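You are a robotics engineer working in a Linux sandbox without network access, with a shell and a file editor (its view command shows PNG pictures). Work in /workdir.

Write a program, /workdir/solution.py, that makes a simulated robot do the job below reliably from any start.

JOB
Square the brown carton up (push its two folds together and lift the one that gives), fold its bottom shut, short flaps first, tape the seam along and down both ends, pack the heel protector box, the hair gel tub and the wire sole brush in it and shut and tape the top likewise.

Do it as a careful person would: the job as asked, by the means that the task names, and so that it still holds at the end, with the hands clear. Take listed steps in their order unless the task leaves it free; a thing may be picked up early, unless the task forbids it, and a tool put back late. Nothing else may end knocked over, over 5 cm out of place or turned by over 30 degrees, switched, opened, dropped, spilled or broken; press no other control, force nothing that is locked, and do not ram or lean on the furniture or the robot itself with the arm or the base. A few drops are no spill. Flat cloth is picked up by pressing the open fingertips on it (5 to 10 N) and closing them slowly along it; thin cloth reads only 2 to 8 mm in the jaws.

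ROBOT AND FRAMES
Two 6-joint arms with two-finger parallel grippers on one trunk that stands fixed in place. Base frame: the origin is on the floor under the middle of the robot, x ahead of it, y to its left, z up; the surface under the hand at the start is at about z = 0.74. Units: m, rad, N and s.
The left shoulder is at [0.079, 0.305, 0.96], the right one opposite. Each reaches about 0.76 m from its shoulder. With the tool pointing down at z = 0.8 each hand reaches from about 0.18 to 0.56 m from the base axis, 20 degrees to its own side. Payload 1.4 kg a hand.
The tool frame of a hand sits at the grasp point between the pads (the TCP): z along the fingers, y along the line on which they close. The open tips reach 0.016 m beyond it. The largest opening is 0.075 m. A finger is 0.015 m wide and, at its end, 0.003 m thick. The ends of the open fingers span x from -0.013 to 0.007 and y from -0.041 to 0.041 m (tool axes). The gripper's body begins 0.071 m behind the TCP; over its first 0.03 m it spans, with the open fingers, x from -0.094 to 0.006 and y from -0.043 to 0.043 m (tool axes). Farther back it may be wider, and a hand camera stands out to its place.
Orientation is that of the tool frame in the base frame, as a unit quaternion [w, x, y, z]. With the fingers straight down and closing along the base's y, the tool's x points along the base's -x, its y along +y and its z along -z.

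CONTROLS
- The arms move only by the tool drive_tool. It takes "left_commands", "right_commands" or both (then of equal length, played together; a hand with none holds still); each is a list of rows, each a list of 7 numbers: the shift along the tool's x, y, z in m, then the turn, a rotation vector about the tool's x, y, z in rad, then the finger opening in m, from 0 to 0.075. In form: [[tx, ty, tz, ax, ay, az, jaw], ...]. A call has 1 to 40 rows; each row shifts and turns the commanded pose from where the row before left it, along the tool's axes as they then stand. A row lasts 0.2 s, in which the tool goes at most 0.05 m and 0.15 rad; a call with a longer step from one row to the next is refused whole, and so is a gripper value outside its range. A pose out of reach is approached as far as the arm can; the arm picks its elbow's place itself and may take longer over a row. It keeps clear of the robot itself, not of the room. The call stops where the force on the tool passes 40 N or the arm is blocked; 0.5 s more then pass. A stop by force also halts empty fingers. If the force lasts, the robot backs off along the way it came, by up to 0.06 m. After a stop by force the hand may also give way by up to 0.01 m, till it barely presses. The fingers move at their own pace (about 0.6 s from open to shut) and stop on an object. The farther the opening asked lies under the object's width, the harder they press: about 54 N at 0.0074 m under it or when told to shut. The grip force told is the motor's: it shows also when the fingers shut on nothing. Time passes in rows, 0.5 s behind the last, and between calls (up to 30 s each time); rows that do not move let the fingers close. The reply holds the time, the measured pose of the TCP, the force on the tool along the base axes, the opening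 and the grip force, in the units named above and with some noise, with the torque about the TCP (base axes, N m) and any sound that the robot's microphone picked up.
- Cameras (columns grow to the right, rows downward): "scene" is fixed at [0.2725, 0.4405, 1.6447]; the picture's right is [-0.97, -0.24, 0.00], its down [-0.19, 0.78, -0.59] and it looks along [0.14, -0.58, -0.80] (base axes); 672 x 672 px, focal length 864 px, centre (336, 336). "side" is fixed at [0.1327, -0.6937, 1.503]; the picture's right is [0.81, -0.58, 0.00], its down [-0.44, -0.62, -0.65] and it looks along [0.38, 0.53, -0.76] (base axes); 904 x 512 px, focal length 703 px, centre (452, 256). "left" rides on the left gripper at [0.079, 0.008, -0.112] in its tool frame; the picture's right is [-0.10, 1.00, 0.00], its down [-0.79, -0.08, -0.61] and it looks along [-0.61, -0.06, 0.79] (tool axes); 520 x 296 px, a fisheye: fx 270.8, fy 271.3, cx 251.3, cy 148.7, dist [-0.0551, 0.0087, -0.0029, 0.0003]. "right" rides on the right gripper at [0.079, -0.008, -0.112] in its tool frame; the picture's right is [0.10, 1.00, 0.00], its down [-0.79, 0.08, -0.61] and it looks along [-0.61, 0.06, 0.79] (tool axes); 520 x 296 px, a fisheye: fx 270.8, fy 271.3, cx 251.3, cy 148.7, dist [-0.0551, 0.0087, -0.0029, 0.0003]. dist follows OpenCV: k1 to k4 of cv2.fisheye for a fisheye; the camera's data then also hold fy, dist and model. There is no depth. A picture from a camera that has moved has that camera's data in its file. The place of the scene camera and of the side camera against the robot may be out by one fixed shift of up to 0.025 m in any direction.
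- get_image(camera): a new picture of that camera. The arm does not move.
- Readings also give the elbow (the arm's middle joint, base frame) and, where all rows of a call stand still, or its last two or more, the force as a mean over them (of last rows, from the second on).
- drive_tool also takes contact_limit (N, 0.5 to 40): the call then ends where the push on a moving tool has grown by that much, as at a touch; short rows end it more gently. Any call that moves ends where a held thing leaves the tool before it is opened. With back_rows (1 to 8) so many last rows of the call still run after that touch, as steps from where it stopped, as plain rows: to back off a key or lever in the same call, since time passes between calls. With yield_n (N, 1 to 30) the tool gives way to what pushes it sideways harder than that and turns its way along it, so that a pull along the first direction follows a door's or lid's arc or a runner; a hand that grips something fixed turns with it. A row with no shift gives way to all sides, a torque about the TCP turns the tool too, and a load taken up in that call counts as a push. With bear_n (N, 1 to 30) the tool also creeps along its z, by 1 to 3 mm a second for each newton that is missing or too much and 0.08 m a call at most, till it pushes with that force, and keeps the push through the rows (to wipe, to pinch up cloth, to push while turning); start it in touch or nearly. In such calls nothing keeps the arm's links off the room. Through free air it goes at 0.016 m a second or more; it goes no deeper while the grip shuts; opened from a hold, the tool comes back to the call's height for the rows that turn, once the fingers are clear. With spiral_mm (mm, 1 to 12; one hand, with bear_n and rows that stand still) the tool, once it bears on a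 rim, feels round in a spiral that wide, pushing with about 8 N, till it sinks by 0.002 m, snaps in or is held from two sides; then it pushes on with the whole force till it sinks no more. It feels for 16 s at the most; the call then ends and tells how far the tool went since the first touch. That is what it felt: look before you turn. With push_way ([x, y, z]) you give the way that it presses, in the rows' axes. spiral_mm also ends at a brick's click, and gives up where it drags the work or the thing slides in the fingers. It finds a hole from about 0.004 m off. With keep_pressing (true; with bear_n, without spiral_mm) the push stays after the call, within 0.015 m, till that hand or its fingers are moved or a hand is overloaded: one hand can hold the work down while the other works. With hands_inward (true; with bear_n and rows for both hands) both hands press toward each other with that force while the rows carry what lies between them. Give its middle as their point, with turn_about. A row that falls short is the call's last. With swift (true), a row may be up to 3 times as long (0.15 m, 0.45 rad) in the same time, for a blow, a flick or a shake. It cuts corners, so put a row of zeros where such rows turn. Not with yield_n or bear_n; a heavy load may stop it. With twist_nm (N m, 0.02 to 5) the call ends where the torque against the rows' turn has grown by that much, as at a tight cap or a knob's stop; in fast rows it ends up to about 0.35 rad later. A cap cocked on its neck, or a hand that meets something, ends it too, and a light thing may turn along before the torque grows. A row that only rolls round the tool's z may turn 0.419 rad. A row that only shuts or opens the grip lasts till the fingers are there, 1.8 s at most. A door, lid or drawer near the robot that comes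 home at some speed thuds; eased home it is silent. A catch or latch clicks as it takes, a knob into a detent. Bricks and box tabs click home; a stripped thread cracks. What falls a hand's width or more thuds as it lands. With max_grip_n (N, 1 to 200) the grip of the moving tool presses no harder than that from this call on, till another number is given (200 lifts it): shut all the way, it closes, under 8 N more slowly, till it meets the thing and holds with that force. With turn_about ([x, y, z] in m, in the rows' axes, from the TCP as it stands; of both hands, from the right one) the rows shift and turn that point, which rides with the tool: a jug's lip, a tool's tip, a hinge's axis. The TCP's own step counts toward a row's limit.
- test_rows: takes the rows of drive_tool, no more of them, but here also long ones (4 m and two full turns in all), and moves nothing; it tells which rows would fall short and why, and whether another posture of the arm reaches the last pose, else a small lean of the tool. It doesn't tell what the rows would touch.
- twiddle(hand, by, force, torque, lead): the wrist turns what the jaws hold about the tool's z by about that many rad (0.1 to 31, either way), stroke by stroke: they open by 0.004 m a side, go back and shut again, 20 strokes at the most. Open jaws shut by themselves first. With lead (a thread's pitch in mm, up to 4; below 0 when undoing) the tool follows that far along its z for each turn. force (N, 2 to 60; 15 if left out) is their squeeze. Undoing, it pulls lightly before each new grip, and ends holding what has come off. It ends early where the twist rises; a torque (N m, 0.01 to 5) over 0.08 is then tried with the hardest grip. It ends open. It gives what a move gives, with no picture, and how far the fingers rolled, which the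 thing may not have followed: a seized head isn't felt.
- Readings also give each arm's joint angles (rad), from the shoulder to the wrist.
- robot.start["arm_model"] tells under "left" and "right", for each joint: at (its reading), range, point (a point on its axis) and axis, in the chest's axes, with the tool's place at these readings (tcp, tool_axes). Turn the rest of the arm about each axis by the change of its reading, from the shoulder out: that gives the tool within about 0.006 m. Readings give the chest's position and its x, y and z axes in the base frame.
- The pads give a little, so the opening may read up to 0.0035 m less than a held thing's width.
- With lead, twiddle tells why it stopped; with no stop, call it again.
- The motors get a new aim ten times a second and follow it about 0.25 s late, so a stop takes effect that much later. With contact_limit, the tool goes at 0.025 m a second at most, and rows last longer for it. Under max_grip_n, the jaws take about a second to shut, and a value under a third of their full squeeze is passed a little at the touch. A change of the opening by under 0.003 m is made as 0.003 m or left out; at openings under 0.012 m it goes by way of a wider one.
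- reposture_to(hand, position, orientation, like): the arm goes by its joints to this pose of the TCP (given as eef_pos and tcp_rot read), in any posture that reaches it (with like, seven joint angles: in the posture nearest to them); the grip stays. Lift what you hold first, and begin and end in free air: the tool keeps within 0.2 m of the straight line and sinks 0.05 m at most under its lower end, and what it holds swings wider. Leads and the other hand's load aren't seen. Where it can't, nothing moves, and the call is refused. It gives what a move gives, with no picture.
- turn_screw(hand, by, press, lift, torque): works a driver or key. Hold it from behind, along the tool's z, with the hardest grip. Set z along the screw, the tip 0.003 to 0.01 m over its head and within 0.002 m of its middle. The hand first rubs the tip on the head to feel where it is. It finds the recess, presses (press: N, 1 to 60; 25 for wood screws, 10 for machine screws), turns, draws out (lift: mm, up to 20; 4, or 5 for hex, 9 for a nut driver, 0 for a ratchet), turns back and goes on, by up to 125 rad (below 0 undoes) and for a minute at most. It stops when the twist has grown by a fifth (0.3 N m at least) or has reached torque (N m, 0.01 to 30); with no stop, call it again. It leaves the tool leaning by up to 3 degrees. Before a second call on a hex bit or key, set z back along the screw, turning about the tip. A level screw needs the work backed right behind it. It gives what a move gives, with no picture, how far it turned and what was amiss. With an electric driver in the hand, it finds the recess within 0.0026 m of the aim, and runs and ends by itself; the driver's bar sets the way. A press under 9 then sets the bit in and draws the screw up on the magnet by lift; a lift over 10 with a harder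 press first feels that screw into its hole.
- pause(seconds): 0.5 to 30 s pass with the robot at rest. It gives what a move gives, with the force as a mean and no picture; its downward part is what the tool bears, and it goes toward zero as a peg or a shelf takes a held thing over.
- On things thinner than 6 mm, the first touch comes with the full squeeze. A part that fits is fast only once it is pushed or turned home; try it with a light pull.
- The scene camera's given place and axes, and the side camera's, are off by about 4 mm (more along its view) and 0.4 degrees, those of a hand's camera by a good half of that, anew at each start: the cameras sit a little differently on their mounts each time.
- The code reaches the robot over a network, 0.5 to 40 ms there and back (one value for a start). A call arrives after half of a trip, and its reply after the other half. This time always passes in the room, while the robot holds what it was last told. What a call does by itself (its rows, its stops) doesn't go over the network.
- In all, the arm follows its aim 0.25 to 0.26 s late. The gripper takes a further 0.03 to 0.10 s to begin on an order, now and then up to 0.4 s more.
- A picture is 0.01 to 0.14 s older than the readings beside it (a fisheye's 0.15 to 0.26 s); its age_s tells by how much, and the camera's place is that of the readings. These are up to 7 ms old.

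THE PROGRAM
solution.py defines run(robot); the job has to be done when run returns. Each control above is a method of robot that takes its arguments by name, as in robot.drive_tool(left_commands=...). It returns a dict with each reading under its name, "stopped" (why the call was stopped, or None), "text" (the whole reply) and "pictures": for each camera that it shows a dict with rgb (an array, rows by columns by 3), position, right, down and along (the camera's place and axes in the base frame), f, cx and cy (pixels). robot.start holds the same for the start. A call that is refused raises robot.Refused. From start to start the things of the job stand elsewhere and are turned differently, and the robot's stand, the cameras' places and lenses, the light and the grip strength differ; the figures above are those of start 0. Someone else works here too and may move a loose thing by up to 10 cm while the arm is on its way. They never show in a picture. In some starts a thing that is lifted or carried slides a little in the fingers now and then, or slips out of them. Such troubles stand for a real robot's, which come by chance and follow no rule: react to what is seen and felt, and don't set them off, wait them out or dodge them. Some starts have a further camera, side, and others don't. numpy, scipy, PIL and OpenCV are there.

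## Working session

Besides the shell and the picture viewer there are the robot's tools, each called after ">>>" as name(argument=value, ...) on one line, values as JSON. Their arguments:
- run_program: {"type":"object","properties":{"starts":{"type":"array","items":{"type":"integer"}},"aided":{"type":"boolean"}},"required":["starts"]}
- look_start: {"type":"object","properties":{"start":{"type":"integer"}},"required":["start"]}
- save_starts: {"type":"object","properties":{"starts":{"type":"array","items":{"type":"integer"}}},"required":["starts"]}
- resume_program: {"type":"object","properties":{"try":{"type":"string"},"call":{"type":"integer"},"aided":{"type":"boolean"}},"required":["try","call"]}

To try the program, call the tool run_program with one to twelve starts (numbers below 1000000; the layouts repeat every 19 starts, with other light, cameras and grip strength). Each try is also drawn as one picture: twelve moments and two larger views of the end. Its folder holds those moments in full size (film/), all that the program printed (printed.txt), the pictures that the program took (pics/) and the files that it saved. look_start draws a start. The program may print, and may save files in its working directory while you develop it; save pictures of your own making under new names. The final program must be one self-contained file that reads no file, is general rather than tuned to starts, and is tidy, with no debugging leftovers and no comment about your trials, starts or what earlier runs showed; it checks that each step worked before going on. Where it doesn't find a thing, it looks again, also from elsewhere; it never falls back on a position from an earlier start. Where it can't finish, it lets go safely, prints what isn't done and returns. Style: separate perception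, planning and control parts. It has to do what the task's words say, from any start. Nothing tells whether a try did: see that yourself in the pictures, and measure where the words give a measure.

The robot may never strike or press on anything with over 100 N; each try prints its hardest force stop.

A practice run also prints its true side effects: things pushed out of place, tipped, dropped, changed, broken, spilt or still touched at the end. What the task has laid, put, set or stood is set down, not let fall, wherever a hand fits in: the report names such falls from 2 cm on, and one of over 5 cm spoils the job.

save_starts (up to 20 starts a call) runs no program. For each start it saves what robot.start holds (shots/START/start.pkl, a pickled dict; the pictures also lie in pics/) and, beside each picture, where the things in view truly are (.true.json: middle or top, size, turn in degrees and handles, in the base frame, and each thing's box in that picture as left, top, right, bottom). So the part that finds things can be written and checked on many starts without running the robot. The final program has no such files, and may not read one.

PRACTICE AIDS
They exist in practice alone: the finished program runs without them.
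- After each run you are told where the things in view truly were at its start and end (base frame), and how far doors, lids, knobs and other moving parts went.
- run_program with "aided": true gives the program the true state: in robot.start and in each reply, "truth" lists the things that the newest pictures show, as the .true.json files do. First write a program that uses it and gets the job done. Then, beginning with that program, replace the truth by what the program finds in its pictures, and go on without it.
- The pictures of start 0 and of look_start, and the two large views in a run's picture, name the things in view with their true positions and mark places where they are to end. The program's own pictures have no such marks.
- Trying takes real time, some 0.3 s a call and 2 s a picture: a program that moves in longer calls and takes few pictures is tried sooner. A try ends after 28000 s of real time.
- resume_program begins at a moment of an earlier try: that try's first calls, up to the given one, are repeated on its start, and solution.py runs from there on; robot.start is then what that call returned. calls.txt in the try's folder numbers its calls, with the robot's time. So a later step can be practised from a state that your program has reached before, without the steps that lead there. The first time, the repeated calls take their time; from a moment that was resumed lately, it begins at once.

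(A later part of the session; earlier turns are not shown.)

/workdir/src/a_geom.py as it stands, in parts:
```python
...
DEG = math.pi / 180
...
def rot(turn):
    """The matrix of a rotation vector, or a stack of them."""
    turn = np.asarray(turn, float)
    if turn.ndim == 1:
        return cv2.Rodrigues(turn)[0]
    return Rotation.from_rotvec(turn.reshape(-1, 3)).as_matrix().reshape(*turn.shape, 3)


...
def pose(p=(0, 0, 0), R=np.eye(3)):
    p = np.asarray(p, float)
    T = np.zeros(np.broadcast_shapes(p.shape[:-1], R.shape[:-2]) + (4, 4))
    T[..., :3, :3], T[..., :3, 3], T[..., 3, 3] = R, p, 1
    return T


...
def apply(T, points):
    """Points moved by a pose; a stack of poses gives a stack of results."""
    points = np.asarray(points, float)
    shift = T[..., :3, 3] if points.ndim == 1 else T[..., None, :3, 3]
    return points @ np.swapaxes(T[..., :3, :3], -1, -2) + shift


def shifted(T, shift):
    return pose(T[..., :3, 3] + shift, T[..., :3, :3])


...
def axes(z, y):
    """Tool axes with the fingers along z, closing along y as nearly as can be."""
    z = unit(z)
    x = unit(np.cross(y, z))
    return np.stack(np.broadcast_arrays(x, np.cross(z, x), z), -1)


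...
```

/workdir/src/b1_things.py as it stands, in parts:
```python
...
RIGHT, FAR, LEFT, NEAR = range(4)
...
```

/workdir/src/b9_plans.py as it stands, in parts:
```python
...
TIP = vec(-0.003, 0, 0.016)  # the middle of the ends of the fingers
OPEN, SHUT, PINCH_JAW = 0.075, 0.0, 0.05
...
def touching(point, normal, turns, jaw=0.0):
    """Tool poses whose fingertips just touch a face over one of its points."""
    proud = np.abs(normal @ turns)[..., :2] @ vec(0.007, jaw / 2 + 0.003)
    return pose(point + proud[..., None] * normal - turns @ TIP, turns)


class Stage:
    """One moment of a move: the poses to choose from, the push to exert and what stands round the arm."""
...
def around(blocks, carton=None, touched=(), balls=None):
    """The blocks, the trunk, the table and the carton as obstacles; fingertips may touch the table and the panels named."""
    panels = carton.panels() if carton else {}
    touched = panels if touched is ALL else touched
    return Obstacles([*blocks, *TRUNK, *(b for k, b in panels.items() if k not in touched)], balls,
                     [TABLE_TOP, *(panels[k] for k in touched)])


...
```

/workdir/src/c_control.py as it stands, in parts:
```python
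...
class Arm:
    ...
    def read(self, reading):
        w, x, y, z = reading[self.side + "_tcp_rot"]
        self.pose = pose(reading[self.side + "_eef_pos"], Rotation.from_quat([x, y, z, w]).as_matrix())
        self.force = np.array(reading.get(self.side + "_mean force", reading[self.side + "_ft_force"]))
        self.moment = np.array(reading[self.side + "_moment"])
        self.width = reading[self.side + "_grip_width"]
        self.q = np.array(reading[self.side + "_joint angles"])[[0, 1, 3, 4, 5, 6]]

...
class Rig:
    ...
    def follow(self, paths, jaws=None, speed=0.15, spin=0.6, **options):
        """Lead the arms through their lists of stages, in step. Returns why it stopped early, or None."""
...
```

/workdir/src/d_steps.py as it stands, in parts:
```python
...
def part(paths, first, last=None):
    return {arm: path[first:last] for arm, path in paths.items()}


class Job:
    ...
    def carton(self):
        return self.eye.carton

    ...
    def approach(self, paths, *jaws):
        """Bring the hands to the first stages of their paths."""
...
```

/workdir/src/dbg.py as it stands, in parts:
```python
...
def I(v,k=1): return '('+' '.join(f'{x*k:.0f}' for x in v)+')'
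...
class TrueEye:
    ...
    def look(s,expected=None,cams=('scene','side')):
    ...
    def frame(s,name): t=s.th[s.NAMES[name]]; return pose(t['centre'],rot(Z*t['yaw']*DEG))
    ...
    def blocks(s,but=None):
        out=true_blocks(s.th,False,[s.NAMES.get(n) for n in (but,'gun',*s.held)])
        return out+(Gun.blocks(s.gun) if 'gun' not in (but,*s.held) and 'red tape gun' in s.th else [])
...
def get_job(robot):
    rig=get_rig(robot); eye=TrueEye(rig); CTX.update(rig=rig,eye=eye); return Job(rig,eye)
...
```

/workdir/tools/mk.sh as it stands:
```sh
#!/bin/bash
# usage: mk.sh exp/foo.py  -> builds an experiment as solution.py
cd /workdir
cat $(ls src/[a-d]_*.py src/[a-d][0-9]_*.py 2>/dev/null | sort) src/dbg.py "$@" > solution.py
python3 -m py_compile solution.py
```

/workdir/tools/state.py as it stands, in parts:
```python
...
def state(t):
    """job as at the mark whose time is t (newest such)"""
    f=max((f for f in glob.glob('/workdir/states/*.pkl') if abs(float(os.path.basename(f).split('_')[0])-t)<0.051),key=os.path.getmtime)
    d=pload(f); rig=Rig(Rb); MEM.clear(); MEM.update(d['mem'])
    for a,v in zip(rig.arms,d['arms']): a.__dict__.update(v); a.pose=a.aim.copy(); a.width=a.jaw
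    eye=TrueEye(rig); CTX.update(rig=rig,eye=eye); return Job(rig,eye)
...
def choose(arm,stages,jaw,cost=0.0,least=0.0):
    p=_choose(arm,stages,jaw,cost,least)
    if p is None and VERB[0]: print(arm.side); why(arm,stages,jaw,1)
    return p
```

```bash
cd /workdir && cat src/dbg.py exp/j3.py exp/c2.py exp/s1.py tools/state.py
```

```text
# ---- development helpers
import pickle, sys, os, json
np.set_printoptions(precision=4, suppress=True, linewidth=200)
MEM={}
import io
class _P(pickle.Pickler):
    def persistent_id(s,o): return o.__name__ if isinstance(o,type) and globals().get(o.__name__) is o and o.__module__==__name__ else None
    def reducer_override(s,o):
        if type(o).__module__==__name__ and not isinstance(o,type) and hasattr(o,'__dict__') and not callable(o): return (object.__new__,(type(o),),o.__dict__)
        return NotImplemented
class _U(pickle.Unpickler):
    def persistent_load(s,n): return globals()[n]
def pdump(o,f):
    with open(f,'wb') as h: _P(h).dump(o)
def pload(f):
    with open(f,'rb') as h: return _U(h).load()
def _key(r):
    return '/workdir/states/'+'_'.join(str(v) for v in [r['time_s'],*r['left_eef_pos'],*r['right_eef_pos']])+'.pkl'
def mark(rig,tag=''):
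    """remember the bookkeeping so that a try can be resumed here"""
    rig.rest(); MEM['n']=rig.robot.n
    pdump(dict(arms=[{k:v for k,v in a.__dict__.items() if k not in ('kin','body','pose','force','moment','width','q')} for a in rig.arms],mem=MEM),_key(rig.reply))
    print('MARK',tag,'t',rig.reply['time_s'],'call',rig.robot.n)
class Counter:
    def __init__(s,r): s._r=r; s.n=0; s.start=r.start; s.Refused=r.Refused
    def __getattr__(s,k):
        f=getattr(s._r,k)
        def g(**kw):
            s.n+=1
            return f(**kw)
        return g
def get_rig(robot):
    robot=Counter(robot)
    rig=Rig(robot, robot.start.get('arm_model') or pickle.load(open('/workdir/shots/0/start.pkl','rb'))['arm_model'])
    r=robot.start; now=np.array([r['time_s'],*r['left_eef_pos'],*r['right_eef_pos']])
    cand=sorted((np.linalg.norm((np.array(f[:-4].split('_'),float)-now)*([0.002]+[1]*6)),-os.path.getmtime('/workdir/states/'+f),f) for f in os.listdir('/workdir/states'))
    if r['time_s']>0: print('resume at',now,'nearest',cand[0][0])
    if r['time_s']>0 and cand[0][0]<0.03:
        d=pload('/workdir/states/'+cand[0][2])
        if 'arms' in d:
            for a,v in zip(rig.arms,d['arms']): a.__dict__.update(v)
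        else:
            for a,t,j in zip(rig.arms,d['told'],d['jaw']): a.told=t; a.aim=t; a.jaw=j
        MEM.update(d['mem']); robot.n=MEM.get('n',0)
    return rig
def tip_pose(p,R):
    return pose(np.array(p)-0.016*R[:,2],R)
def flat_frame(th):
    c=th['brown carton']
    return pose([c['centre'][0],c['centre'][1],0.74],rot(Z*c['yaw']*DEG))
def things(reply):
    t=reply.get('truth')
    if t is None: return {}
    if isinstance(t,dict): t=t.get('things',t)
    return {x['name']:x for x in t}
def tr(rig, names=None):
    th=things(rig.reply)
    out=[]
    c=th.get('brown carton')
    w=th.get('brown carton left wall') or th.get('brown carton right wall')
    if w and w['now']>60: out.append(box_str(th))
    elif c: out.append(f"C{c['centre']} y{c['yaw']:.0f} t{c['tilt']}".replace(', ',' '))
    g=lambda n: f"{th['brown carton '+n]['now']:.0f}" if 'brown carton '+n in th else '?'
    if th:
        out.append('W '+g('left wall')+' '+g('right wall'))
        for e in ('bottom','top'): out.append(e[0]+' '+' '.join(g(f'{s} {e} flap') for s in ('left','right','front','back')))
    for n in names or []:
        if n in th: out.append(f"{n.split()[-1]} {th[n]['centre']} y{th[n]['yaw']} t{th[n].get('tilt')}".replace(', ',' '))
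    return '|'.join(out)
def I(v,k=1): return '('+' '.join(f'{x*k:.0f}' for x in v)+')'
def st(rig, tag, arms=None, names=None):
    s=f"[{tag}] "
    for a in (rig.arms if arms is None else arms):
        d=a.pose[:3,3]-a.aim[:3,3]
        s+=f"{a.side[0].upper()}{I(a.pose[:3,3],1000)} lag{I(d,1000)} F{I(a.force)} "
    extra=''
    print(s+tr(rig,names), ('STOP '+str(rig.reply['stopped'])[:80]) if rig.reply.get('stopped') else '', extra or '')
_n=[0]
def snap(rig, tag, *cams):
    for c in cams:
        r=rig.robot.get_image(camera=c)
        if 'truth' in r: rig.reply=dict(rig.reply, truth=r['truth'])
        p=r['pictures'][c]
        _n[0]+=1
        cv2.imwrite(f"s{_n[0]:03d}_{tag}_{c}.png", p['rgb'][:,:,::-1])
        pickle.dump(dict(pic=p, truth=things(r), q={a.side:a.q for a in rig.arms}, pose={a.side:a.pose for a in rig.arms}), open(f"s{_n[0]:03d}_{tag}_{c}.pkl",'wb'))

LOG=[]
_follow=Rig.follow
def _logged(self,*a,**k):
    for arm,p in a[0].items():
        m=min(arm.kin.margin(arm.loaded(*(s if isinstance(s,tuple) else (s,NO_FORCE)))) for s in p)
        if m<0.01: print('!!MARGIN',arm.side,round(m,3))
    r=_follow(self,*a,**k)
    extra=[l for l in self.reply['text'].split('\n') if not l.startswith(('time_s','left_','right_','chest','left joints allow','right joints allow')) and 'stops so far' not in l]
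    if extra: print('  <'+' | '.join(extra).replace('heard: ','').replace('; the commanded pose is now the measured one','').replace('stopped in ','')[:150]+'>',end='')
    LOG.append(dict(t=self.reply['time_s'],stop=r,truth=things(self.reply),**{x.side:dict(told=x.told.copy(),aim=x.aim.copy(),text=self.reply['text'],pose=x.pose.copy(),q=x.q.copy(),F=x.force.copy(),M=x.moment.copy(),w=x.width) for x in self.arms}))
    with open('log.pkl','ab') as f: pickle.dump(LOG[-1],f)
    return r
Rig.follow=_logged
def load_log(d):
    out=[]
    with open(d+'/log.pkl','rb') as f:
        while True:
            try: out.append(pickle.load(f))
            except EOFError: return out

def true_carton(th,nan=False):
    NAMES={0:'right',1:'front',2:'left',3:'back'}
    g=lambda n: th.get('brown carton'+n)
    w=g(' left wall') or g(' right wall')
    ang=w['now'] if w else 180-g(' back wall')['now'] if g(' back wall') else 90
    c=Carton(np.eye(4),(ang-90)*DEG); A=[];B=[]
    for s,n in NAMES.items():
        t=g('' if n=='front' else f' {n} wall')
        if t: A.append(apply(c.wall(s),[0,0.0018,0])); B.append(t['centre'])
        for e,en in ((-1,'bottom'),(1,'top')):
            t=g(f' {n} {en} flap')
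            if t: A.append(c.flap(s,e)[:3,3]); B.append(t['pivot']); c.flaps[e][s]=t['now']*DEG
            elif nan: c.flaps[e][s]=np.nan
    A=np.array(A);B=np.array(B)
    if len(A)<3: return None
    R=Rotation.align_vectors(B-B.mean(0),A-A.mean(0))[0].as_matrix()
    c.frame=pose(B.mean(0)-R@A.mean(0),R)
    return c
def box_str(th):
    c=true_carton(th)
    return '?' if c is None else f"box{I(c.frame[:3,3],1000)} yaw{yaw_of(c.frame)/DEG:.0f} up{I(c.frame[:3,2],100)}"
def true_blocks(th, carton=True, skip=()):
    out=[]
    for n,t in th.items():
        if 'size' in t and 'centre' in t and not n.startswith('brown') and n not in skip:
            out.append(Block(pose(t['centre'],rot(Z*t['yaw']*DEG)),t['size']))
    if carton and true_carton(th): out+=list(true_carton(th).panels().values())
    return out
def see(rig,cams=('scene','side')):
    """merge what the fixed cameras truly show into MEM['th']"""
    th={k:v for k,v in MEM.get('th',{}).items() if not k.startswith('brown')}
    for c in cams:
        try: th.update(things(rig.robot.get_image(camera=c)))
        except rig.robot.Refused: pass
    MEM['th']=th; rig.reply=dict(rig.reply,truth=list(th.values()))
    return th
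def why(arm,stages,jaw,k=3):
    """which stage, ball and block bind the best reachable candidates"""
    m=np.min([arm.margin(s.poses,s.push) for s in stages],0); ok=np.flatnonzero(m>0.05)
    if not len(ok): print('no reach; best',m.max(),[round(float(arm.margin(s.poses,s.push).max()),2) for s in stages]); return
    B=[arm.body.balls(arm.kin.joints(s.poses[ok]),arm.held(jaw)) for s in stages]
    room=np.array([s.space.room(b) for s,b in zip(stages,B)])
    for j in np.argsort(-room.min(0))[:k]:
        i=room[:,j].argmin(); d=stages[i].space.distances(B[i][j][2:]); w=np.unravel_index(d.argmin(),d.shape)
        print(' z',I(stages[i].poses[ok[j]][:3,2],100),'x',I(stages[i].poses[ok[j]][:3,0],100),'rooms',I(room[:,j],1000),'ball,block',int(w[0]),int(w[1]),I([d.min()],1000))

def named_like(c,R):
    z180=lambda c: Carton(c.frame@pose(R=rot(Z*math.pi)),c.skew,{e:np.roll(c.flaps[e],2) for e in (-1,1)})
    return max((c,c.flipped(),z180(c),z180(c.flipped())),key=lambda k:np.trace(k.frame[:3,:3].T@R))
def true_sheet(th):
    F=flat_frame(th); return Carton.lying(F[0,3],F[1,3],yaw_of(F),88*DEG)
def cs(c): return f"c{I(c.frame[:3,3],1000)} yaw{yaw_of(c.frame)/DEG:.0f} z{I(c.frame[:3,2],100)} sk{c.skew/DEG:.0f} +{I(c.flaps[1]/DEG)} -{I(c.flaps[-1]/DEG)}"

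class TrueEye:
    """stands in for perception while the steps are developed"""
    def __init__(s,rig):
        s.rig=rig; s.carton=None; s.th={}
        if 'eye' in MEM: s.__dict__.update(MEM['eye'])
        else: s.th.update(things(rig.robot.start))
    def save(s): MEM['eye']={k:v for k,v in s.__dict__.items() if k!='rig'}
    def look(s,expected=None,cams=('scene','side')):
        th={}
        for c in cams:
            try: th.update(things(s.rig.robot.get_image(camera=c)))
            except s.rig.robot.Refused: pass
        old=expected or s.carton; CTX.pop('R',None); s.th={k:v for k,v in s.th.items() if not k.startswith('brown')}; s.th.update(th)
        c=true_carton(th,True)
        if c is not None:
            if old is None: old=true_sheet(th)
            s.carton=named_like(c,old.frame[:3,:3])
            for e in (-1,1): s.carton.flaps[e]=np.where(np.isnan(s.carton.flaps[e]),old.flaps[e],s.carton.flaps[e])
        s.save(); return s.carton
    NAMES={'gun':'red tape gun','box':'heel protector box','tub':'hair gel tub','brush':'wire sole brush'}
    held=()
    def frame(s,name): t=s.th[s.NAMES[name]]; return pose(t['centre'],rot(Z*t['yaw']*DEG))
    @property
    def gun(s): return s.frame('gun')
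    def blocks(s,but=None):
        out=true_blocks(s.th,False,[s.NAMES.get(n) for n in (but,'gun',*s.held)])
        return out+(Gun.blocks(s.gun) if 'gun' not in (but,*s.held) and 'red tape gun' in s.th else [])
    def lift(s,name): s.look(); s.held=(*s.held,name); s.save(); return s.frame(name)
    def set_down(s,name,goal):
        s.held=tuple(n for n in s.held if n!=name); s.look(); print('set',name,I(s.frame(name)[:3,3]-goal[:3,3],1000),round(wrap(yaw_of(s.frame(name))-yaw_of(goal))/DEG),'tilt',s.th[s.NAMES[name]].get('tilt'))
    def see_held(s,name,T):
        s.look(); t=s.th[s.NAMES[name]]; c=np.array(t['centre']); d=unit(c-t['handles'][0]); e=unit(-T[:3,:3]@vec(-0.095,-0.0177,0))
        print('held off',I((c-T[:3,3])@s.carton.frame[:3,:3],1000),I(np.cross(e,d)@s.carton.frame[:3,:3]/DEG)); return pose(c,rot(np.cross(e,d))@T[:3,:3])

CTX={}
def DBG(*a): print(*a)
def MARK(): mark(CTX['rig'])
def SHOW(tag,cams=('scene',)):
    rig=CTX['rig']; th={}
    for c in cams: th.update(things(rig.robot.get_image(camera=c)))
    c=true_carton(th); old=CTX['eye'].carton
    if c is not None and old is not None: c=named_like(c,CTX.get('R',old.frame[:3,:3])); CTX['R']=c.frame[:3,:3]
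    print(f'[{tag}]',cs(c).replace('z(0 0 100)','').replace('-0 ','0 ').replace('-0)','0)').replace('z(0 0 100)','').split(' -(')[0] if c else '?',*[a.side[0].upper()+I(apply(a.pose,a.point)-apply(a.aim,a.point),1000)+I(a.force) for a in rig.arms])
def get_job(robot):
    rig=get_rig(robot); eye=TrueEye(rig); CTX.update(rig=rig,eye=eye); return Job(rig,eye)
def ROLLER():
    R=CTX['rig'].right; c=CTX['eye'].carton
    print(I((apply(R.pose,R.point)-apply(R.aim,R.point))@c.frame[:3,:3],1000)+I(R.force@c.frame[:3,:3]),end=' ')
def run(robot):
    j=get_job(robot); c=j.eye.look(j.carton.folded({FAR:90*DEG}))
    try:
        j.turn_over(); j.park(); j.eye.look(); MARK()
    except Trouble as e: print('TROUBLE',e)
def plan_try(arm,out,side,carton,blocks,tilt,F,jaw):
    tilts=np.arange(-78,79,6)*DEG
    turns=(rot(np.outer(np.arange(0,360,10)*DEG,out))[:,None]@axes(-out,Z)@rot(np.outer(tilts,Y))).reshape(-1,3,3)
    tt=np.tile(tilts,36)
    grips=touching(out*(0.1036),out,turns,jaw); T=carton.frame@pose((0,-0.036,0.01))
    st=[Stage(shifted(T,Z*h)@shifted(grips,out*off),around(blocks,carton,[(side,0)]),-T[:3,:3]@out*push) for h,off,push in ((0,0.02,0),(0,0,0),(0,0,F),(-0.03,0,F),(0,0,F),(0.025,0,F),(-0.03,0,F),(0,0,0),(0,0.02,0))]
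    p=choose(arm,st,jaw,20*np.abs(tt-tilt*DEG))
    R=carton.frame[:3,:3].T@p[1][0][:3,:3]
    print(arm.side[0],'n in tool',I(out@R,100),'up in tool',I(Z@R,100),end=' ')
    return p

def run(robot):
    j=get_job(robot); rig=j.rig; L,R=rig.arms
    for tilt,F,jaw in ((-18,11,0),(18,11,0),(60,11,0),(18,11,0.05)):
        c=j.eye.look(); b=j.eye.blocks()
        try:
            p={L:plan_try(L,-X,LEFT,c,b,tilt,F,jaw),R:plan_try(R,X,RIGHT,c,b,tilt,F,jaw)}; print()
            j.approach(p,jaw,jaw); rig.follow(part(p,1,2),speed=0.08)
            for k in range(2,7):
                rig.follow(part(p,k,k+1),speed=0.04)
                c=named_like(true_carton(things(rig.robot.get_image(camera='scene'))),j.carton.frame[:3,:3]); print(round(c.frame[2,3]*1000),*[I([apply(a.pose,TIP)[2]-0.864,a.force[2]/1000,a.force@c.frame[:3,0]/1000],1000) for a in rig.arms],end=' | ')
            print(); rig.follow(part(p,7),speed=0.08)
        except Exception as e: print('fail',e)
def go(rig,eye,paths,jaw):
    for a,p in paths.items(): rig.travel(a,p[0][0],[TABLE_TOP]+eye.blocks()+list(eye.carton.panels().values()),jaw=jaw)
    for a in paths: rig.settle(a)
def cut(paths,i,j=None): return {a:p[i:j] for a,p in paths.items()}
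def run(robot):
    rig=get_rig(robot); L,R=rig.arms; eye=TrueEye(rig); c=eye.look(); print(cs(c))
    p=plan_squeeze(L,R,c,eye.blocks(),0.005,33*DEG); print(L.note,R.note); rig.follow({},{L:SHUT,R:0.005}); go(rig,eye,p,None)
    def show(tag):
        c=eye.look(('scene',)); print(tag,f'open {90-c.skew/DEG:.0f} tilt {c.frame[2,0]/DEG:.0f} AB {np.linalg.norm(apply(L.pose,TIP)-apply(R.pose,TIP))*1000:.0f} L',I(apply(L.pose,TIP)-apply(L.aim,TIP),1000),I(L.force),'R',I(apply(R.pose,TIP)-apply(R.aim,TIP),1000),I(R.force),I(c.foot[:2],1000),round(c.foot[2]/DEG))
    for i in range(1,15): rig.follow(cut(p,i,i+1),speed=0.06); show(i)
    if eye.carton.skew>60*DEG: return
    mark(rig)
    rig.move(R,p[R][15]); rig.move(L,(L.aim,NO_FORCE),shifted(p[L][0][0],-c.frame[:3,0]*0.06+Z*0.03),speed=0.1); show('L off')
    for s in p[R][16:]: rig.move(R,s,speed=0.06); show('o')
    rig.move(R,shifted(R.aim,Z*0.04+c.frame[:3,0]*0.02)); rig.rest(3); show('end'); mark(rig)
exec(open('/workdir/tools/layouts.py').read().split("if __name__")[0])
import time
class Rb: start=start(0)
def state(t):
    """job as at the mark whose time is t (newest such)"""
    f=max((f for f in glob.glob('/workdir/states/*.pkl') if abs(float(os.path.basename(f).split('_')[0])-t)<0.051),key=os.path.getmtime)
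    d=pload(f); rig=Rig(Rb); MEM.clear(); MEM.update(d['mem'])
    for a,v in zip(rig.arms,d['arms']): a.__dict__.update(v); a.pose=a.aim.copy(); a.width=a.jaw
    eye=TrueEye(rig); CTX.update(rig=rig,eye=eye); return Job(rig,eye)
_choose=choose
VERB=[0]
def choose(arm,stages,jaw,cost=0.0,least=0.0):
    p=_choose(arm,stages,jaw,cost,least)
    if p is None and VERB[0]: print(arm.side); why(arm,stages,jaw,1)
    return p
```

```bash
cd /workdir && ls runs | tail -14 && for r in 072 073 074 076 077 079 080; do echo "== $r"; cat runs/${r}_*/printed.txt | cut -c1-260 | head -24; done
```

```text
067_start0
068_start0
069_start0
070_start0
071_start0
072_start0
073_start0
074_start0
075_start0
076_start0
077_start0
078_start0
079_start0
080_start0
== 072
resume at [330.9      0.2603   0.4393   0.9988   0.2377  -0.5508   0.9975] nearest 0.0006480740698408238
clasp c(450 -220 809) yaw-90 z(100 0 -0) sk0 +(90 90 92 90) -(0 0 0 0) (0.56, 0.0005, 0.001) (0.34, 0.0033, 0.0045)
[clasped] c(445 -181 858) yaw-33 z(4 -2 100) sk0 +(90 90 92 90) L(8 -7 9)(-13 10 2) R(2 -2 1)(10 -7 0)
[lifted] c(444 -182 897) yaw-33 z(6 -4 100) sk0 +(90 90 92 90) L(8 -5 -11)(-8 0 2) R(2 -2 -13)(15 -9 -6)
[turned] c(470 -215 878) yaw-90 z(29 -10 95) sk0 +(90 90 92 90) L(-1 -2 -10)(-3 13 1) R(-2 3 -12)(1 -13 -2)
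[set] c(491 -223 859) yaw-89 z(0 -5 100) sk0 +(90 90 92 90) L(6 -7 11)(4 12 5) R(-3 -3 -6)(0 -13 -2)
[free] c(488 -221 854) yaw-89  sk0 +(90 90 92 90) L(-13 8 -34)(7 -7 -1) R(-4 2 -3)(-0 1 -1)
MARK  t 366.1 call 347
TROUBLE no hand can carry the carton on
== 073
resume at [330.9      0.2603   0.4393   0.9988   0.2377  -0.5508   0.9975] nearest 0.0006480740698408238
clasp c(450 -220 809) yaw-90 z(100 0 -0) sk0 +(90 90 92 90) -(0 0 0 0) (0.49, 0.0015, 0.0015) (0.31, 0.0149, 0.015)
[clasped] c(437 -178 854) yaw-34 z(0 1 100) sk0 +(90 90 92 90) L(3 -2 1)(-10 13 2) R(-4 4 1)(6 -4 -0)
[lifted] c(438 -174 892) yaw-32 z(6 2 100) sk0 +(90 90 92 90) L(2 -1 -2)(-9 6 -1) R(-5 4 -0)(10 -5 -3)
[turned] c(315 -203 854) yaw-70  sk0 +(90 90 91 90) L(-9 -35 37)(-3 3 0) R(-16 48 13)(-5 0 -2)
[set] c(330 -200 808) yaw-57 z(-83 -55 0) sk0 +(-1 1 0 6) L(-5 -19 3)(-0 1 0) R(3 46 9)(-2 1 -0)
[free] c(330 -200 808) yaw-57 z(84 55 0) sk0 +(90 90 0 90) L(-1 -2 -5)(3 -2 -2) R(-3 2 1)(-2 1 -0)
MARK  t 368.4 call 348
TROUBLE no hand can carry the carton on
== 074
resume at [330.9      0.2603   0.4393   0.9988   0.2377  -0.5508   0.9975] nearest 0.0006480740698408238
clasp c(450 -220 809) yaw-90 z(100 0 -0) sk0 +(90 90 92 90) -(0 0 0 0) (0.49, 0.0015, 0.0015) (0.31, 0.0149, 0.015)
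[clasped] c(437 -177 855) yaw-34 z(0 1 100) sk0 +(90 90 92 90) L(3 -2 1)(-9 9 0) R(-4 4 1)(14 -8 -1)
[lifted] c(433 -184 854) yaw-32  sk0 +(90 90 91 90) L(3 -1 -4)(-7 6 -3) R(-4 4 -1)(7 -5 -1)
[turn] c(368 -192 856) yaw-49 z(-1 1 100) sk0 +(90 90 91 90) L(13 -28 30)(0 -2 -4) R(-32 32 12)(2 -2 0)
    (-36 34 83)(85 38 -36) (104 64 46)(-48 69 -54)
TROUBLE lost
== 076
resume at [330.9      0.2603   0.4393   0.9988   0.2377  -0.5508   0.9975] nearest 0.0006480740698408238
clasp c(440 -230 854) yaw-70 z(0 0 100) sk0 +(90 90 92 90) -(0 0 0 0) (0.84, 0.0019, 0.0019) (0.37, 0.0105, 0.0122)
[clasped] c(444 -189 857) yaw-39 z(3 -2 100) sk0 +(90 90 92 90) L(10 -3 8)(-16 16 2) R(3 -2 -0)(12 -9 1)
[lifted] c(445 -190 875) yaw-40 z(6 0 100) sk0 +(90 90 92 90) L(11 -2 -3)(-8 7 0) R(1 -5 -4)(7 -6 -4)
5 (-105 -42 -11) (109 -26 -2)
5 (-106 -42 -12) (109 -26 -2)
5 (-106 -45 -11) (109 -27 -2)
5 (-106 -46 -11) (109 -28 -2)
5 (-106 -46 -10) (110 -28 -2)
6 (-106 -47 -10) (110 -28 -3)
[set] c(440 -240 858) yaw-76 z(1 -4 100) sk0 +(90 90 92 90) L(4 -7 15)(-1 15 6) R(1 -5 -1)(2 -13 -1)
[free] c(437 -238 854) yaw-76  sk0 +(90 90 0 90) L(-3 -2 -4)(3 -4 0) R(-3 0 -0)(-1 2 -0)
MARK  t 360.7 call 355
clasp c(420 -220 809) yaw-100 z(98 -17 -0) sk0 +(90 90 92 90) -(-0 1 1 1) (0.3, 0.0175, 0.0176) (0.21, 0.0143, 0.0153)
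[clasped] c(436 -235 854) yaw-77  sk0 +(90 90 92 90) L(-2 -3 3)(-3 12 0) R(-1 2 2)(4 -12 -3)
[lifted] c(437 -235 854) yaw-76  sk0 +(90 90 92 90) L(1 -1 -1)(-1 8 1) R(-0 2 -1)(3 -9 -2)
0 (-103 -43 43) (111 -42 40)
0 (-77 -48 90) (81 -51 54)
TROUBLE lost
== 077
resume at [360.7      0.3528  -0.1069   0.8475   0.4322  -0.3756   0.8523] nearest 0.000282842712474686
l n in tool (-59 0 -81) up in tool (-0 100 0) r n in tool (-87 0 -50) up in tool (43 50 -75) 11 z 865 (-110 -27 -13) (109 -18 -11) 11 z 864 (-110 -28 -13) (110 -18 -11) 
l n in tool (-41 0 -91) up in tool (16 98 -7) r n in tool (-59 0 -81) up in tool (52 77 -38) 11 z 862 (-107 -27 -6) (107 -13 -6) 11 z 862 (-107 -28 -7) (107 -13 -5) 
l n in tool (41 -0 -91) up in tool (-59 77 -26) r n in tool (91 0 -41) up in tool (-14 -94 -31) 11 z 870 (-100 -31 -6) (110 -22 -16) 11 z 870 (-100 -31 -7) (109 -22 -16) 
l n in tool (87 -0 -50) up in tool (-17 94 -30) r n in tool (87 -0 -50) up in tool (-17 -94 -30) 11 z 873 (-110 -29 -11) (111 -26 -15) 11 z 874 (-110 -29 -11) (111 -26 -15) 
l n in tool (-41 0 -91) up in tool (-0 100 0) r n in tool (-50 0 -87) up in tool (66 64 -38) 17 z 869 (-103 -29 -9) (105 -16 -15) 17 z 869 (-103 -29 -9) (105 -16 -15) 
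l n in tool (41 -0 -91) up in tool (-59 77 -26) r n in tool (74 -0 -67) up in tool (-66 17 -73) 17 z 859 (-100 -28 2) (102 -26 4) 17 z 860 (-100 -27 2) (103 -27 3) 
== 079
resume at [360.7      0.3528  -0.1069   0.8475   0.4322  -0.3756   0.8523] nearest 0.000282842712474686
clasp c(420 -220 809) yaw-100 z(98 -17 -0) sk0 +(90 90 92 90) -(-0 1 1 1) (0.48, 0.0214, 0.0214) (0.33, 0.0198, 0.023)
0 854 (-101 -23 5) (111 -22 1)
0 854 (-102 -30 20) (111 -28 19)
0 854 (-103 -34 29) (111 -32 28)
0 854 (-103 -37 40) (111 -35 35)
0 854 (-104 -42 42) (110 -41 37)
0 854 (-104 -42 37) (110 -43 37)
2 857 (-104 -43 26) (110 -43 25)
3 858 (-103 -42 2) (111 -43 -2)
2 858 (-103 -21 -14) (110 -22 -16)
2 858 (-103 0 -29) (111 -0 -33)
[free] c(400 -213 854) yaw-99 z(0 0 -100) sk0 +(0 0 1 1) L(-2 1 -3)(9 -3 -1) R(0 2 1)(-2 2 1)
MARK  t 393.1 call 392
TROUBLE no hand can carry the carton on
== 080
resume at [360.7      0.3528  -0.1069   0.8475   0.4322  -0.3756   0.8523] nearest 0.000282842712474686
l n in tool (-31 -0 -95) up in tool (17 98 -5) r n in tool (-67 0 -74) up in tool (37 87 -33) 
854 (3 -1 -11) (-2 -2 16) | 854 (0 7 -15) (-29 -1 16) | 854 (3 -4 -10) (-4 -2 12) | 862 (9 -4 -9) (23 -0 10) | 854 (1 4 -13) (-30 1 9) | 
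l n in tool (31 -0 -95) up in tool (-17 -98 -5) r n in tool (-59 0 -81) up in tool (40 87 -29) 
854 (1 2 -14) (1 1 8) | 854 (-2 9 -13) (-2 6 11) | 856 (1 -6 -9) (4 -1 10) | 872 (10 -4 -10) (32 0 12) | 854 (-2 9 -18) (-3 6 8) | 
l n in tool (87 -0 -50) up in tool (-25 87 -43) r n in tool (91 0 -41) up in tool (-14 -94 -31) 
854 (2 2 -10) (0 0 13) | 854 (1 3 -12) (-0 10 11) | 855 (3 -1 -11) (0 -2 10) | 871 (18 -6 -12) (22 -1 11) | 854 (1 4 -16) (-1 9 13) | 
l n in tool (31 0 -95) up in tool (-73 -64 -24) r n in tool (91 -0 -41) up in tool (-14 -94 -31) 
854 (2 0 -14) (1 -4 9) | 854 (-1 7 -16) (0 8 11) | 854 (1 1 -16) (2 -6 12) | 871 (20 -2 -11) (20 -2 12) | 854 (-2 6 -15) (1 10 10) | 
```

```bash
cd /workdir && cat > exp/c3.py <<'EOF'
def plan_try(arm,out,side,carton,blocks,ty,tx,F,jaw):
    turns=rot(np.outer(np.arange(0,360,10)*DEG,out))@axes(-out,Z)@rot(Y*ty*DEG)@rot(X*tx*DEG)
    grips=touching(out*(0.1036),out,turns,jaw); T=carton.frame@pose((0,-0.038,0.015))
    st=[Stage(shifted(T,Z*h)@shifted(grips,out*off),around(blocks,carton,[(side,0)]),-T[:3,:3]@out*push) for h,off,push in ((0,0.012,0),(0,0,0),(0,0,F),(-0.025,0,F),(0,0,F),(0,0,0),(0,0.012,0))]
    return choose(arm,st,jaw,0.0,-0.003)
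TESTS=[(0,0),(0,25),(0,-25),(-20,0),(-40,0),(20,0),(40,0),(60,0),(20,25),(-20,25),(0,55)]
def run(robot):
    j=get_job(robot); rig=j.rig; L,R=rig.arms
    for ty,tx in TESTS:
        c=j.eye.look(); b=j.eye.blocks(); jaw=0; F=11
        print('\nty',ty,'tx',tx,end=': ')
        try:
            p={L:plan_try(L,-X,LEFT,c,b,ty,tx,F,jaw) or plan_try(L,-X,LEFT,c,b,ty,-tx,F,jaw),R:plan_try(R,X,RIGHT,c,b,ty,tx,F,jaw) or plan_try(R,X,RIGHT,c,b,ty,-tx,F,jaw)}
            j.approach(p,jaw,jaw)
            for rep in range(3):
                rig.follow(part(p,1,3),speed=0.08); z0=[apply(a.pose,TIP)[2] for a in rig.arms]
                rig.follow(part(p,3,4),speed=0.05)
                print(I([apply(a.pose,TIP)[2]-z for a,z in zip(rig.arms,z0)],1000),end=' ')
                rig.follow(part(p,4),speed=0.1)
        except Exception as e: print('fail',e,end='')
EOF
tools/mk.sh exp/c3.py && cat > tmp/t3.py <<'EOF'
exec(open('/workdir/tools/state.py').read())
exec(open('/workdir/exp/c3.py').read())
j=state(360.7); c=j.carton; b=j.eye.blocks(); L,R=j.rig.arms
for ty,tx in TESTS: print(ty,tx,[plan_try(a,o,s,c,b,ty,t,11,0) is not None for a,o,s in ((L,-X,LEFT),(R,X,RIGHT)) for t in (tx,-tx)])
EOF
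python3 tmp/t3.py
```

```text
0 0 [True, True, False, False]
0 25 [True, True, False, False]
0 -25 [True, True, False, False]
-20 0 [True, True, False, False]
-40 0 [True, True, True, True]
20 0 [True, True, False, False]
40 0 [True, True, False, False]
60 0 [True, True, False, False]
20 25 [True, True, False, False]
-20 25 [True, True, False, False]
0 55 [True, True, True, True]
```

```bash
cd /workdir && python3 - <<'EOF'
s=open('exp/c3.py').read()
s=s.replace("TESTS=[(0,0),(0,25),(0,-25),(-20,0),(-40,0),(20,0),(40,0),(60,0),(20,25),(-20,25),(0,55)]",
"TESTS=[((0,0),(66,0)),((0,25),(-42,0)),((0,-25),(-36,0)),((-20,0),(0,55)),((-40,0),(-50,0)),((20,0),(-40,25)),((40,0),(-40,-25)),((60,0),(66,15)),((20,25),(-60,0)),((0,55),(66,0))]")
s=s.replace("for ty,tx in TESTS:\n        c=","for tl,tr_ in TESTS:\n        c=").replace("print('\\nty',ty,'tx',tx,end=': ')","print('\\n',tl,tr_,end=': ')")
s=s.replace("p={L:plan_try(L,-X,LEFT,c,b,ty,tx,F,jaw) or plan_try(L,-X,LEFT,c,b,ty,-tx,F,jaw),R:plan_try(R,X,RIGHT,c,b,ty,tx,F,jaw) or plan_try(R,X,RIGHT,c,b,ty,-tx,F,jaw)}",
"p={L:plan_try(L,-X,LEFT,c,b,*tl,F,jaw),R:plan_try(R,X,RIGHT,c,b,*tr_,F,jaw) or plan_try(R,X,RIGHT,c,b,tr_[0],-tr_[1],F,jaw)}")
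open('exp/c3.py','w').write(s)
EOF
cat > tmp/t3.py <<'EOF'
exec(open('/workdir/tools/state.py').read())
exec(open('/workdir/exp/c3.py').read())
j=state(360.7); c=j.carton; b=j.eye.blocks(); L,R=j.rig.arms
for tl,t in TESTS: print(tl,t,plan_try(L,-X,LEFT,c,b,*tl,11,0) is not None, plan_try(R,X,RIGHT,c,b,*t,11,0) is not None,plan_try(R,X,RIGHT,c,b,t[0],-t[1],11,0) is not None)
EOF
python3 tmp/t3.py; tools/mk.sh exp/c3.py
```

```text
(0, 0) (66, 0) True False False
(0, 25) (-42, 0) True True True
(0, -25) (-36, 0) True False False
(-20, 0) (0, 55) True True True
(-40, 0) (-50, 0) True True True
(20, 0) (-40, 25) True True True
(40, 0) (-40, -25) True True True
(60, 0) (66, 15) True True False
(20, 25) (-60, 0) True True True
(0, 55) (66, 0) True False False
```

```bash
cd /workdir && sed -i 's/(66,0)/(66,15)/g; s/(-36,0)/(-46,0)/' exp/c3.py && tools/mk.sh exp/c3.py
```

```text
(no output)
```

>>> resume_program(try="080_start0", call=355, aided=true)

```text
start 0: the program ran to its end; ended at 581 s after 143 calls; force stops 0; side effects: none; picture: runs/081_start0/film.png
truly, at the start (base frame, m): brown carton middle [0.43, -0.27, 0.742], turned -58.0 degrees; heel protector box middle [0.326, 0.103, 0.764], turned -165.0 degrees; brown carton inside top [0.394, -0.292, 0.808], turned -58.0 degrees; hair gel tub middle [0.406, 0.044, 0.766], turned -168.0 degrees; wire sole brush middle [0.383, -0.042, 0.761], turned -171.0 degrees; brown carton front bottom flap middle [0.361, -0.312, 0.742], turned to 0.0 degrees (shut 90.0, open 0.0); brown carton left bottom flap middle [0.346, -0.28, 0.748], turned to 0.0 degrees (shut 90.0, open 0.0); brown carton back bottom flap middle [0.429, -0.423, 0.75], turned to 0.0 degrees (shut 90.0, open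 0.0); brown carton left wall middle [0.412, -0.24, 0.748], turned to 2.0 degrees (shut 90.0, open 0.0); brown carton back wall middle [0.498, -0.381, 0.75], turned to 178.0 degrees (shut 90.0, open 0.0); brown carton left top flap middle [0.478, -0.199, 0.748], turned to 0.0 degrees (shut 90.0, open 0.0); brown carton front top flap middle [0.499, -0.227, 0.742], turned to 0.0 degrees (shut 90.0, open 0.0); brown carton back top flap middle [0.567, -0.338, 0.75], turned to 0.0 degrees (shut 90.0, open 0.0); red tape gun middle [0.46, -0.673, 0.769], turned 5.0 degrees; goods board middle [0.366, 0.038, 0.744], turned -168.0 degrees; carton leaflet middle [0.785, -0.317, 0.873], turned -107.0 degrees
truly, at the end (base frame, m): brown carton middle [0.419, -0.225, 0.854], turned -101.0 degrees; heel protector box middle [0.326, 0.103, 0.764], turned -165.0 degrees; brown carton inside top [0.485, -0.238, 0.896], turned -101.0 degrees; hair gel tub middle [0.406, 0.044, 0.766], turned -168.0 degrees; wire sole brush middle [0.379, -0.013, 0.761], turned -175.0 degrees; brown carton left wall middle [0.505, -0.138, 0.854], turned to 89.8 degrees (shut 90.0, open 0.0); brown carton right wall middle [0.465, -0.338, 0.854], turned to 89.8 degrees (shut 90.0, open 0.0); brown carton left bottom flap middle [0.498, -0.171, 0.898], turned to 91.1 degrees (shut 90.0, open 0.0); brown carton right bottom flap middle [0.471, -0.305, 0.898], turned to 89.6 degrees (shut 90.0, open 0.0); brown carton left top flap middle [0.505, -0.139, 0.777], turned to 1.1 degrees (shut 90.0, open 0.0); brown carton right top flap middle [0.464, -0.338, 0.777], turned to -0.0 degrees (shut 90.0, open 0.0); brown carton front bottom flap middle [0.452, -0.231, 0.902], turned to 89.9 degrees (shut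 90.0, open 0.0); brown carton back bottom flap middle [0.518, -0.245, 0.902], turned to 89.4 degrees (shut 90.0, open 0.0); brown carton front top flap middle [0.418, -0.225, 0.773], turned to -1.0 degrees (shut 90.0, open 0.0); brown carton back wall middle [0.55, -0.251, 0.854], turned to 90.2 degrees (shut 90.0, open 0.0); brown carton back top flap middle [0.55, -0.251, 0.773], turned to 0.6 degrees (shut 90.0, open 0.0)
truly, parts that move: brown carton front bottom flap turns from 90 (shut) to 0 (open) degrees: 0 at the start, 0 to 90.2 on the way, 89.9 at the end; brown carton left bottom flap turns from 90 (shut) to 0 (open) degrees: 0 at the start, 0 to 91.4 on the way, 91.1 at the end; brown carton back bottom flap turns from 90 (shut) to 0 (open) degrees: 0 at the start, 0 to 90.2 on the way, 89.4 at the end; brown carton left wall turns from 90 (shut) to 0 (open) degrees: 2 at the start, 2 to 89.9 on the way, 89.8 at the end; brown carton back wall turns from 90 (shut) to 0 (open) degrees: 178 at the start, 90.2 to 178 on the way, 90.2 at the end; brown carton left top flap turns from 90 (shut) to 0 (open) degrees: 0 at the start, 0 to 1.2 on the way, 1.1 at the end; brown carton front top flap turns from 90 (shut) to 0 (open) degrees: 0 at the start, -5.1 to 0.7 on the way, -1 at the end; brown carton back top flap turns from 90 (shut) to 0 (open) degrees: 0 at the start, 0 to 3.2 on the way, 0.6 at the end
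resume at [360.7      0.3528  -0.1069   0.8475   0.4322  -0.3756   0.8523] nearest 0.000282842712474686

 (0, 0) (66, 15): (-1 -7) (-1 -4) (-1 -5) 
 (0, 25) (-42, 0): (-26 -23) (-26 -23) (-28 -22) 
 (0, -25) (-46, 0): (-29 -21) (-28 -22) (-27 -23) 
 (-20, 0) (0, 55): (-3 -14) (-3 -12) (-3 -18) 
 (-40, 0) (-50, 0): (-2 -24) (-1 -21) (-1 -25) 
 (20, 0) (-40, 25): (-1 -21) (-2 -23) (-2 -22) 
 (40, 0) (-40, -25): (-21 -22) (-16 -21) (-21 -22) 
 (60, 0) (66, 15): (-0 -2) (-0 -2) (-9 -3) 
 (20, 25) (-60, 0): (-21 -22) (-23 -23) (-20 -24) 
 (0, 55) (66, 15): fail the left hand cannot get there
```

```bash
cd /workdir && cat > exp/c3.py <<'EOF'
def plan_try(arm,out,side,carton,blocks,ty,tx,F,jaw):
    G=[]
    for s in (1,-1):
        turns=rot(np.outer(np.arange(0,360,10)*DEG,out))@axes(-out,Z)@rot(-s*X*tx*DEG)@rot(Y*ty*DEG)
        n=out@turns
        assert (n[:,1]*s>0).all()
        G.append(pose(out*0.1036+np.abs(n[:,:1])*0.007*out-turns@(TIP+Y*s*jaw/2),turns))
    grips=np.concatenate(G); T=carton.frame@pose((0,-0.04,0.005))
    st=[Stage(shifted(T,Z*h)@shifted(grips,out*off),around(blocks,carton,[(side,0)]),-T[:3,:3]@out*push) for h,off,push in ((0,0.012,0),(0,0,0),(0,0,F),(-0.025,0,F),(0,0,F),(0,0,0),(0,0.012,0))]
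    return choose(arm,st,jaw,3*np.abs(grips[:,2,1]),-0.003)
TESTS=[((0,30),(0,45)),((0,45),(15,45)),((15,35),(-15,45)),((-15,35),(0,38)),((30,40),(30,40)),((-30,40),(-30,40)),((0,20),(0,52))]
def run(robot):
    j=get_job(robot); rig=j.rig; L,R=rig.arms
    for tl,tr_ in TESTS:
        c=j.eye.look(); b=j.eye.blocks(); jaw=OPEN; F=9
        print('\n',tl,tr_,end=': ')
        try:
            p={L:plan_try(L,-X,LEFT,c,b,*tl,F,jaw),R:plan_try(R,X,RIGHT,c,b,*tr_,F,jaw)}
            j.approach(p,jaw,jaw)
            for rep in range(2):
                rig.follow(part(p,1,3),speed=0.08); z0=[apply(a.pose,TIP)[2] for a in rig.arms]
                rig.follow(part(p,3,4),speed=0.05)
                print(I([apply(a.pose,TIP)[2]-z for a,z in zip(rig.arms,z0)],1000),end=' ')
                rig.follow(part(p,4),speed=0.1)
        except Exception as e: print('fail',e,end='')
EOF
cat > tmp/t3.py <<'EOF'
exec(open('/workdir/tools/state.py').read())
exec(open('/workdir/exp/c3.py').read())
j=state(360.7); c=j.carton; b=j.eye.blocks(); L,R=j.rig.arms
for tl,t in TESTS: print(tl,t,plan_try(L,-X,LEFT,c,b,*tl,9,OPEN) is not None, plan_try(R,X,RIGHT,c,b,*t,9,OPEN) is not None,L.note,R.note)
EOF
python3 tmp/t3.py; tools/mk.sh exp/c3.py
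```

```text
(0, 30) (0, 45) True True (0.43, 0.0204, 0.0204) (0.26, 0.0165, 0.017)
(0, 45) (15, 45) True True (0.52, 0.0164, 0.0164) (0.3, 0.018, 0.0189)
(15, 35) (-15, 45) True True (0.47, 0.0165, 0.0215) (0.26, 0.0173, 0.0184)
(-15, 35) (0, 38) True True (0.3, 0.0063, 0.0097) (0.26, 0.0186, 0.0193)
(30, 40) (30, 40) True True (1.01, 0.0191, 0.0215) (0.29, 0.0194, 0.0217)
(-30, 40) (-30, 40) True True (0.51, -0.0005, -0.0005) (0.52, 0.0195, 0.0214)
(0, 20) (0, 52) True True (0.27, 0.0199, 0.0199) (0.24, 0.0146, 0.0147)
```

>>> resume_program(try="081_start0", call=355, aided=true)

```text
start 0: the program ran to its end; ended at 467 s after 76 calls; force stops 0; side effects: none; picture: runs/082_start0/film.png
truly, at the start (base frame, m): brown carton middle [0.43, -0.27, 0.742], turned -58.0 degrees; heel protector box middle [0.326, 0.103, 0.764], turned -165.0 degrees; brown carton inside top [0.394, -0.292, 0.808], turned -58.0 degrees; hair gel tub middle [0.406, 0.044, 0.766], turned -168.0 degrees; wire sole brush middle [0.383, -0.042, 0.761], turned -171.0 degrees; brown carton front bottom flap middle [0.361, -0.312, 0.742], turned to 0.0 degrees (shut 90.0, open 0.0); brown carton left bottom flap middle [0.346, -0.28, 0.748], turned to 0.0 degrees (shut 90.0, open 0.0); brown carton back bottom flap middle [0.429, -0.423, 0.75], turned to 0.0 degrees (shut 90.0, open 0.0); brown carton left wall middle [0.412, -0.24, 0.748], turned to 2.0 degrees (shut 90.0, open 0.0); brown carton back wall middle [0.498, -0.381, 0.75], turned to 178.0 degrees (shut 90.0, open 0.0); brown carton left top flap middle [0.478, -0.199, 0.748], turned to 0.0 degrees (shut 90.0, open 0.0); brown carton front top flap middle [0.499, -0.227, 0.742], turned to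 0.0 degrees (shut 90.0, open 0.0); brown carton back top flap middle [0.567, -0.338, 0.75], turned to 0.0 degrees (shut 90.0, open 0.0); red tape gun middle [0.46, -0.673, 0.769], turned 5.0 degrees; goods board middle [0.366, 0.038, 0.744], turned -168.0 degrees; carton leaflet middle [0.785, -0.317, 0.873], turned -107.0 degrees
truly, at the end (base frame, m): brown carton middle [0.4, -0.224, 0.854], turned -98.0 degrees; heel protector box middle [0.326, 0.103, 0.764], turned -165.0 degrees; brown carton inside top [0.466, -0.233, 0.896], turned -98.0 degrees; hair gel tub middle [0.406, 0.044, 0.766], turned -168.0 degrees; wire sole brush middle [0.379, -0.013, 0.761], turned -175.0 degrees; brown carton right wall middle [0.452, -0.334, 0.854], turned to 89.9 degrees (shut 90.0, open 0.0); brown carton left wall middle [0.48, -0.132, 0.854], turned to 89.9 degrees (shut 90.0, open 0.0); brown carton left bottom flap middle [0.475, -0.165, 0.897], turned to 91.4 degrees (shut 90.0, open 0.0); brown carton right bottom flap middle [0.456, -0.301, 0.898], turned to 89.7 degrees (shut 90.0, open 0.0); brown carton front bottom flap middle [0.433, -0.229, 0.902], turned to 90.0 degrees (shut 90.0, open 0.0); brown carton right top flap middle [0.452, -0.334, 0.777], turned to -0.0 degrees (shut 90.0, open 0.0); brown carton left top flap middle [0.48, -0.133, 0.777], turned to 1.2 degrees (shut 90.0, open 0.0); brown carton front top flap middle [0.399, -0.224, 0.773], turned to -0.5 degrees (shut 90.0, open 0.0); brown carton back bottom flap middle [0.499, -0.238, 0.902], turned to 89.8 degrees (shut 90.0, open 0.0); brown carton back wall middle [0.532, -0.243, 0.854], turned to 90.1 degrees (shut 90.0, open 0.0); brown carton back top flap middle [0.531, -0.243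, 0.773], turned to 1.3 degrees (shut 90.0, open 0.0)
truly, parts that move: brown carton front bottom flap turns from 90 (shut) to 0 (open) degrees: 0 at the start, 0 to 90.2 on the way, 90 at the end; brown carton left bottom flap turns from 90 (shut) to 0 (open) degrees: 0 at the start, 0 to 91.5 on the way, 91.4 at the end; brown carton back bottom flap turns from 90 (shut) to 0 (open) degrees: 0 at the start, 0 to 90.2 on the way, 89.8 at the end; brown carton left wall turns from 90 (shut) to 0 (open) degrees: 2 at the start, 2 to 89.9 on the way, 89.9 at the end; brown carton back wall turns from 90 (shut) to 0 (open) degrees: 178 at the start, 90.1 to 178 on the way, 90.1 at the end; brown carton left top flap turns from 90 (shut) to 0 (open) degrees: 0 at the start, 0 to 1.2 on the way, 1.2 at the end; brown carton front top flap turns from 90 (shut) to 0 (open) degrees: 0 at the start, -4.5 to 0.7 on the way, -0.5 at the end; brown carton back top flap turns from 90 (shut) to 0 (open) degrees: 0 at the start, 0 to 4.9 on the way, 1.3 at the end
resume at [360.7      0.3528  -0.1069   0.8475   0.4322  -0.3756   0.8523] nearest 0.000282842712474686

 (0, 30) (0, 45): (-0 -5) (-0 -6) 
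 (0, 45) (15, 45): (-1 -6) (-0 -6) 
 (15, 35) (-15, 45): (-1 -4) (-1 -5) 
 (-15, 35) (0, 38): (-0 -7) (-1 -6) 
 (30, 40) (30, 40): (-2 -15) (-3 -19) 
 (-30, 40) (-30, 40): (-1 -8) (-1 -7) 
 (0, 20) (0, 52): fail the right arm has no free way
```

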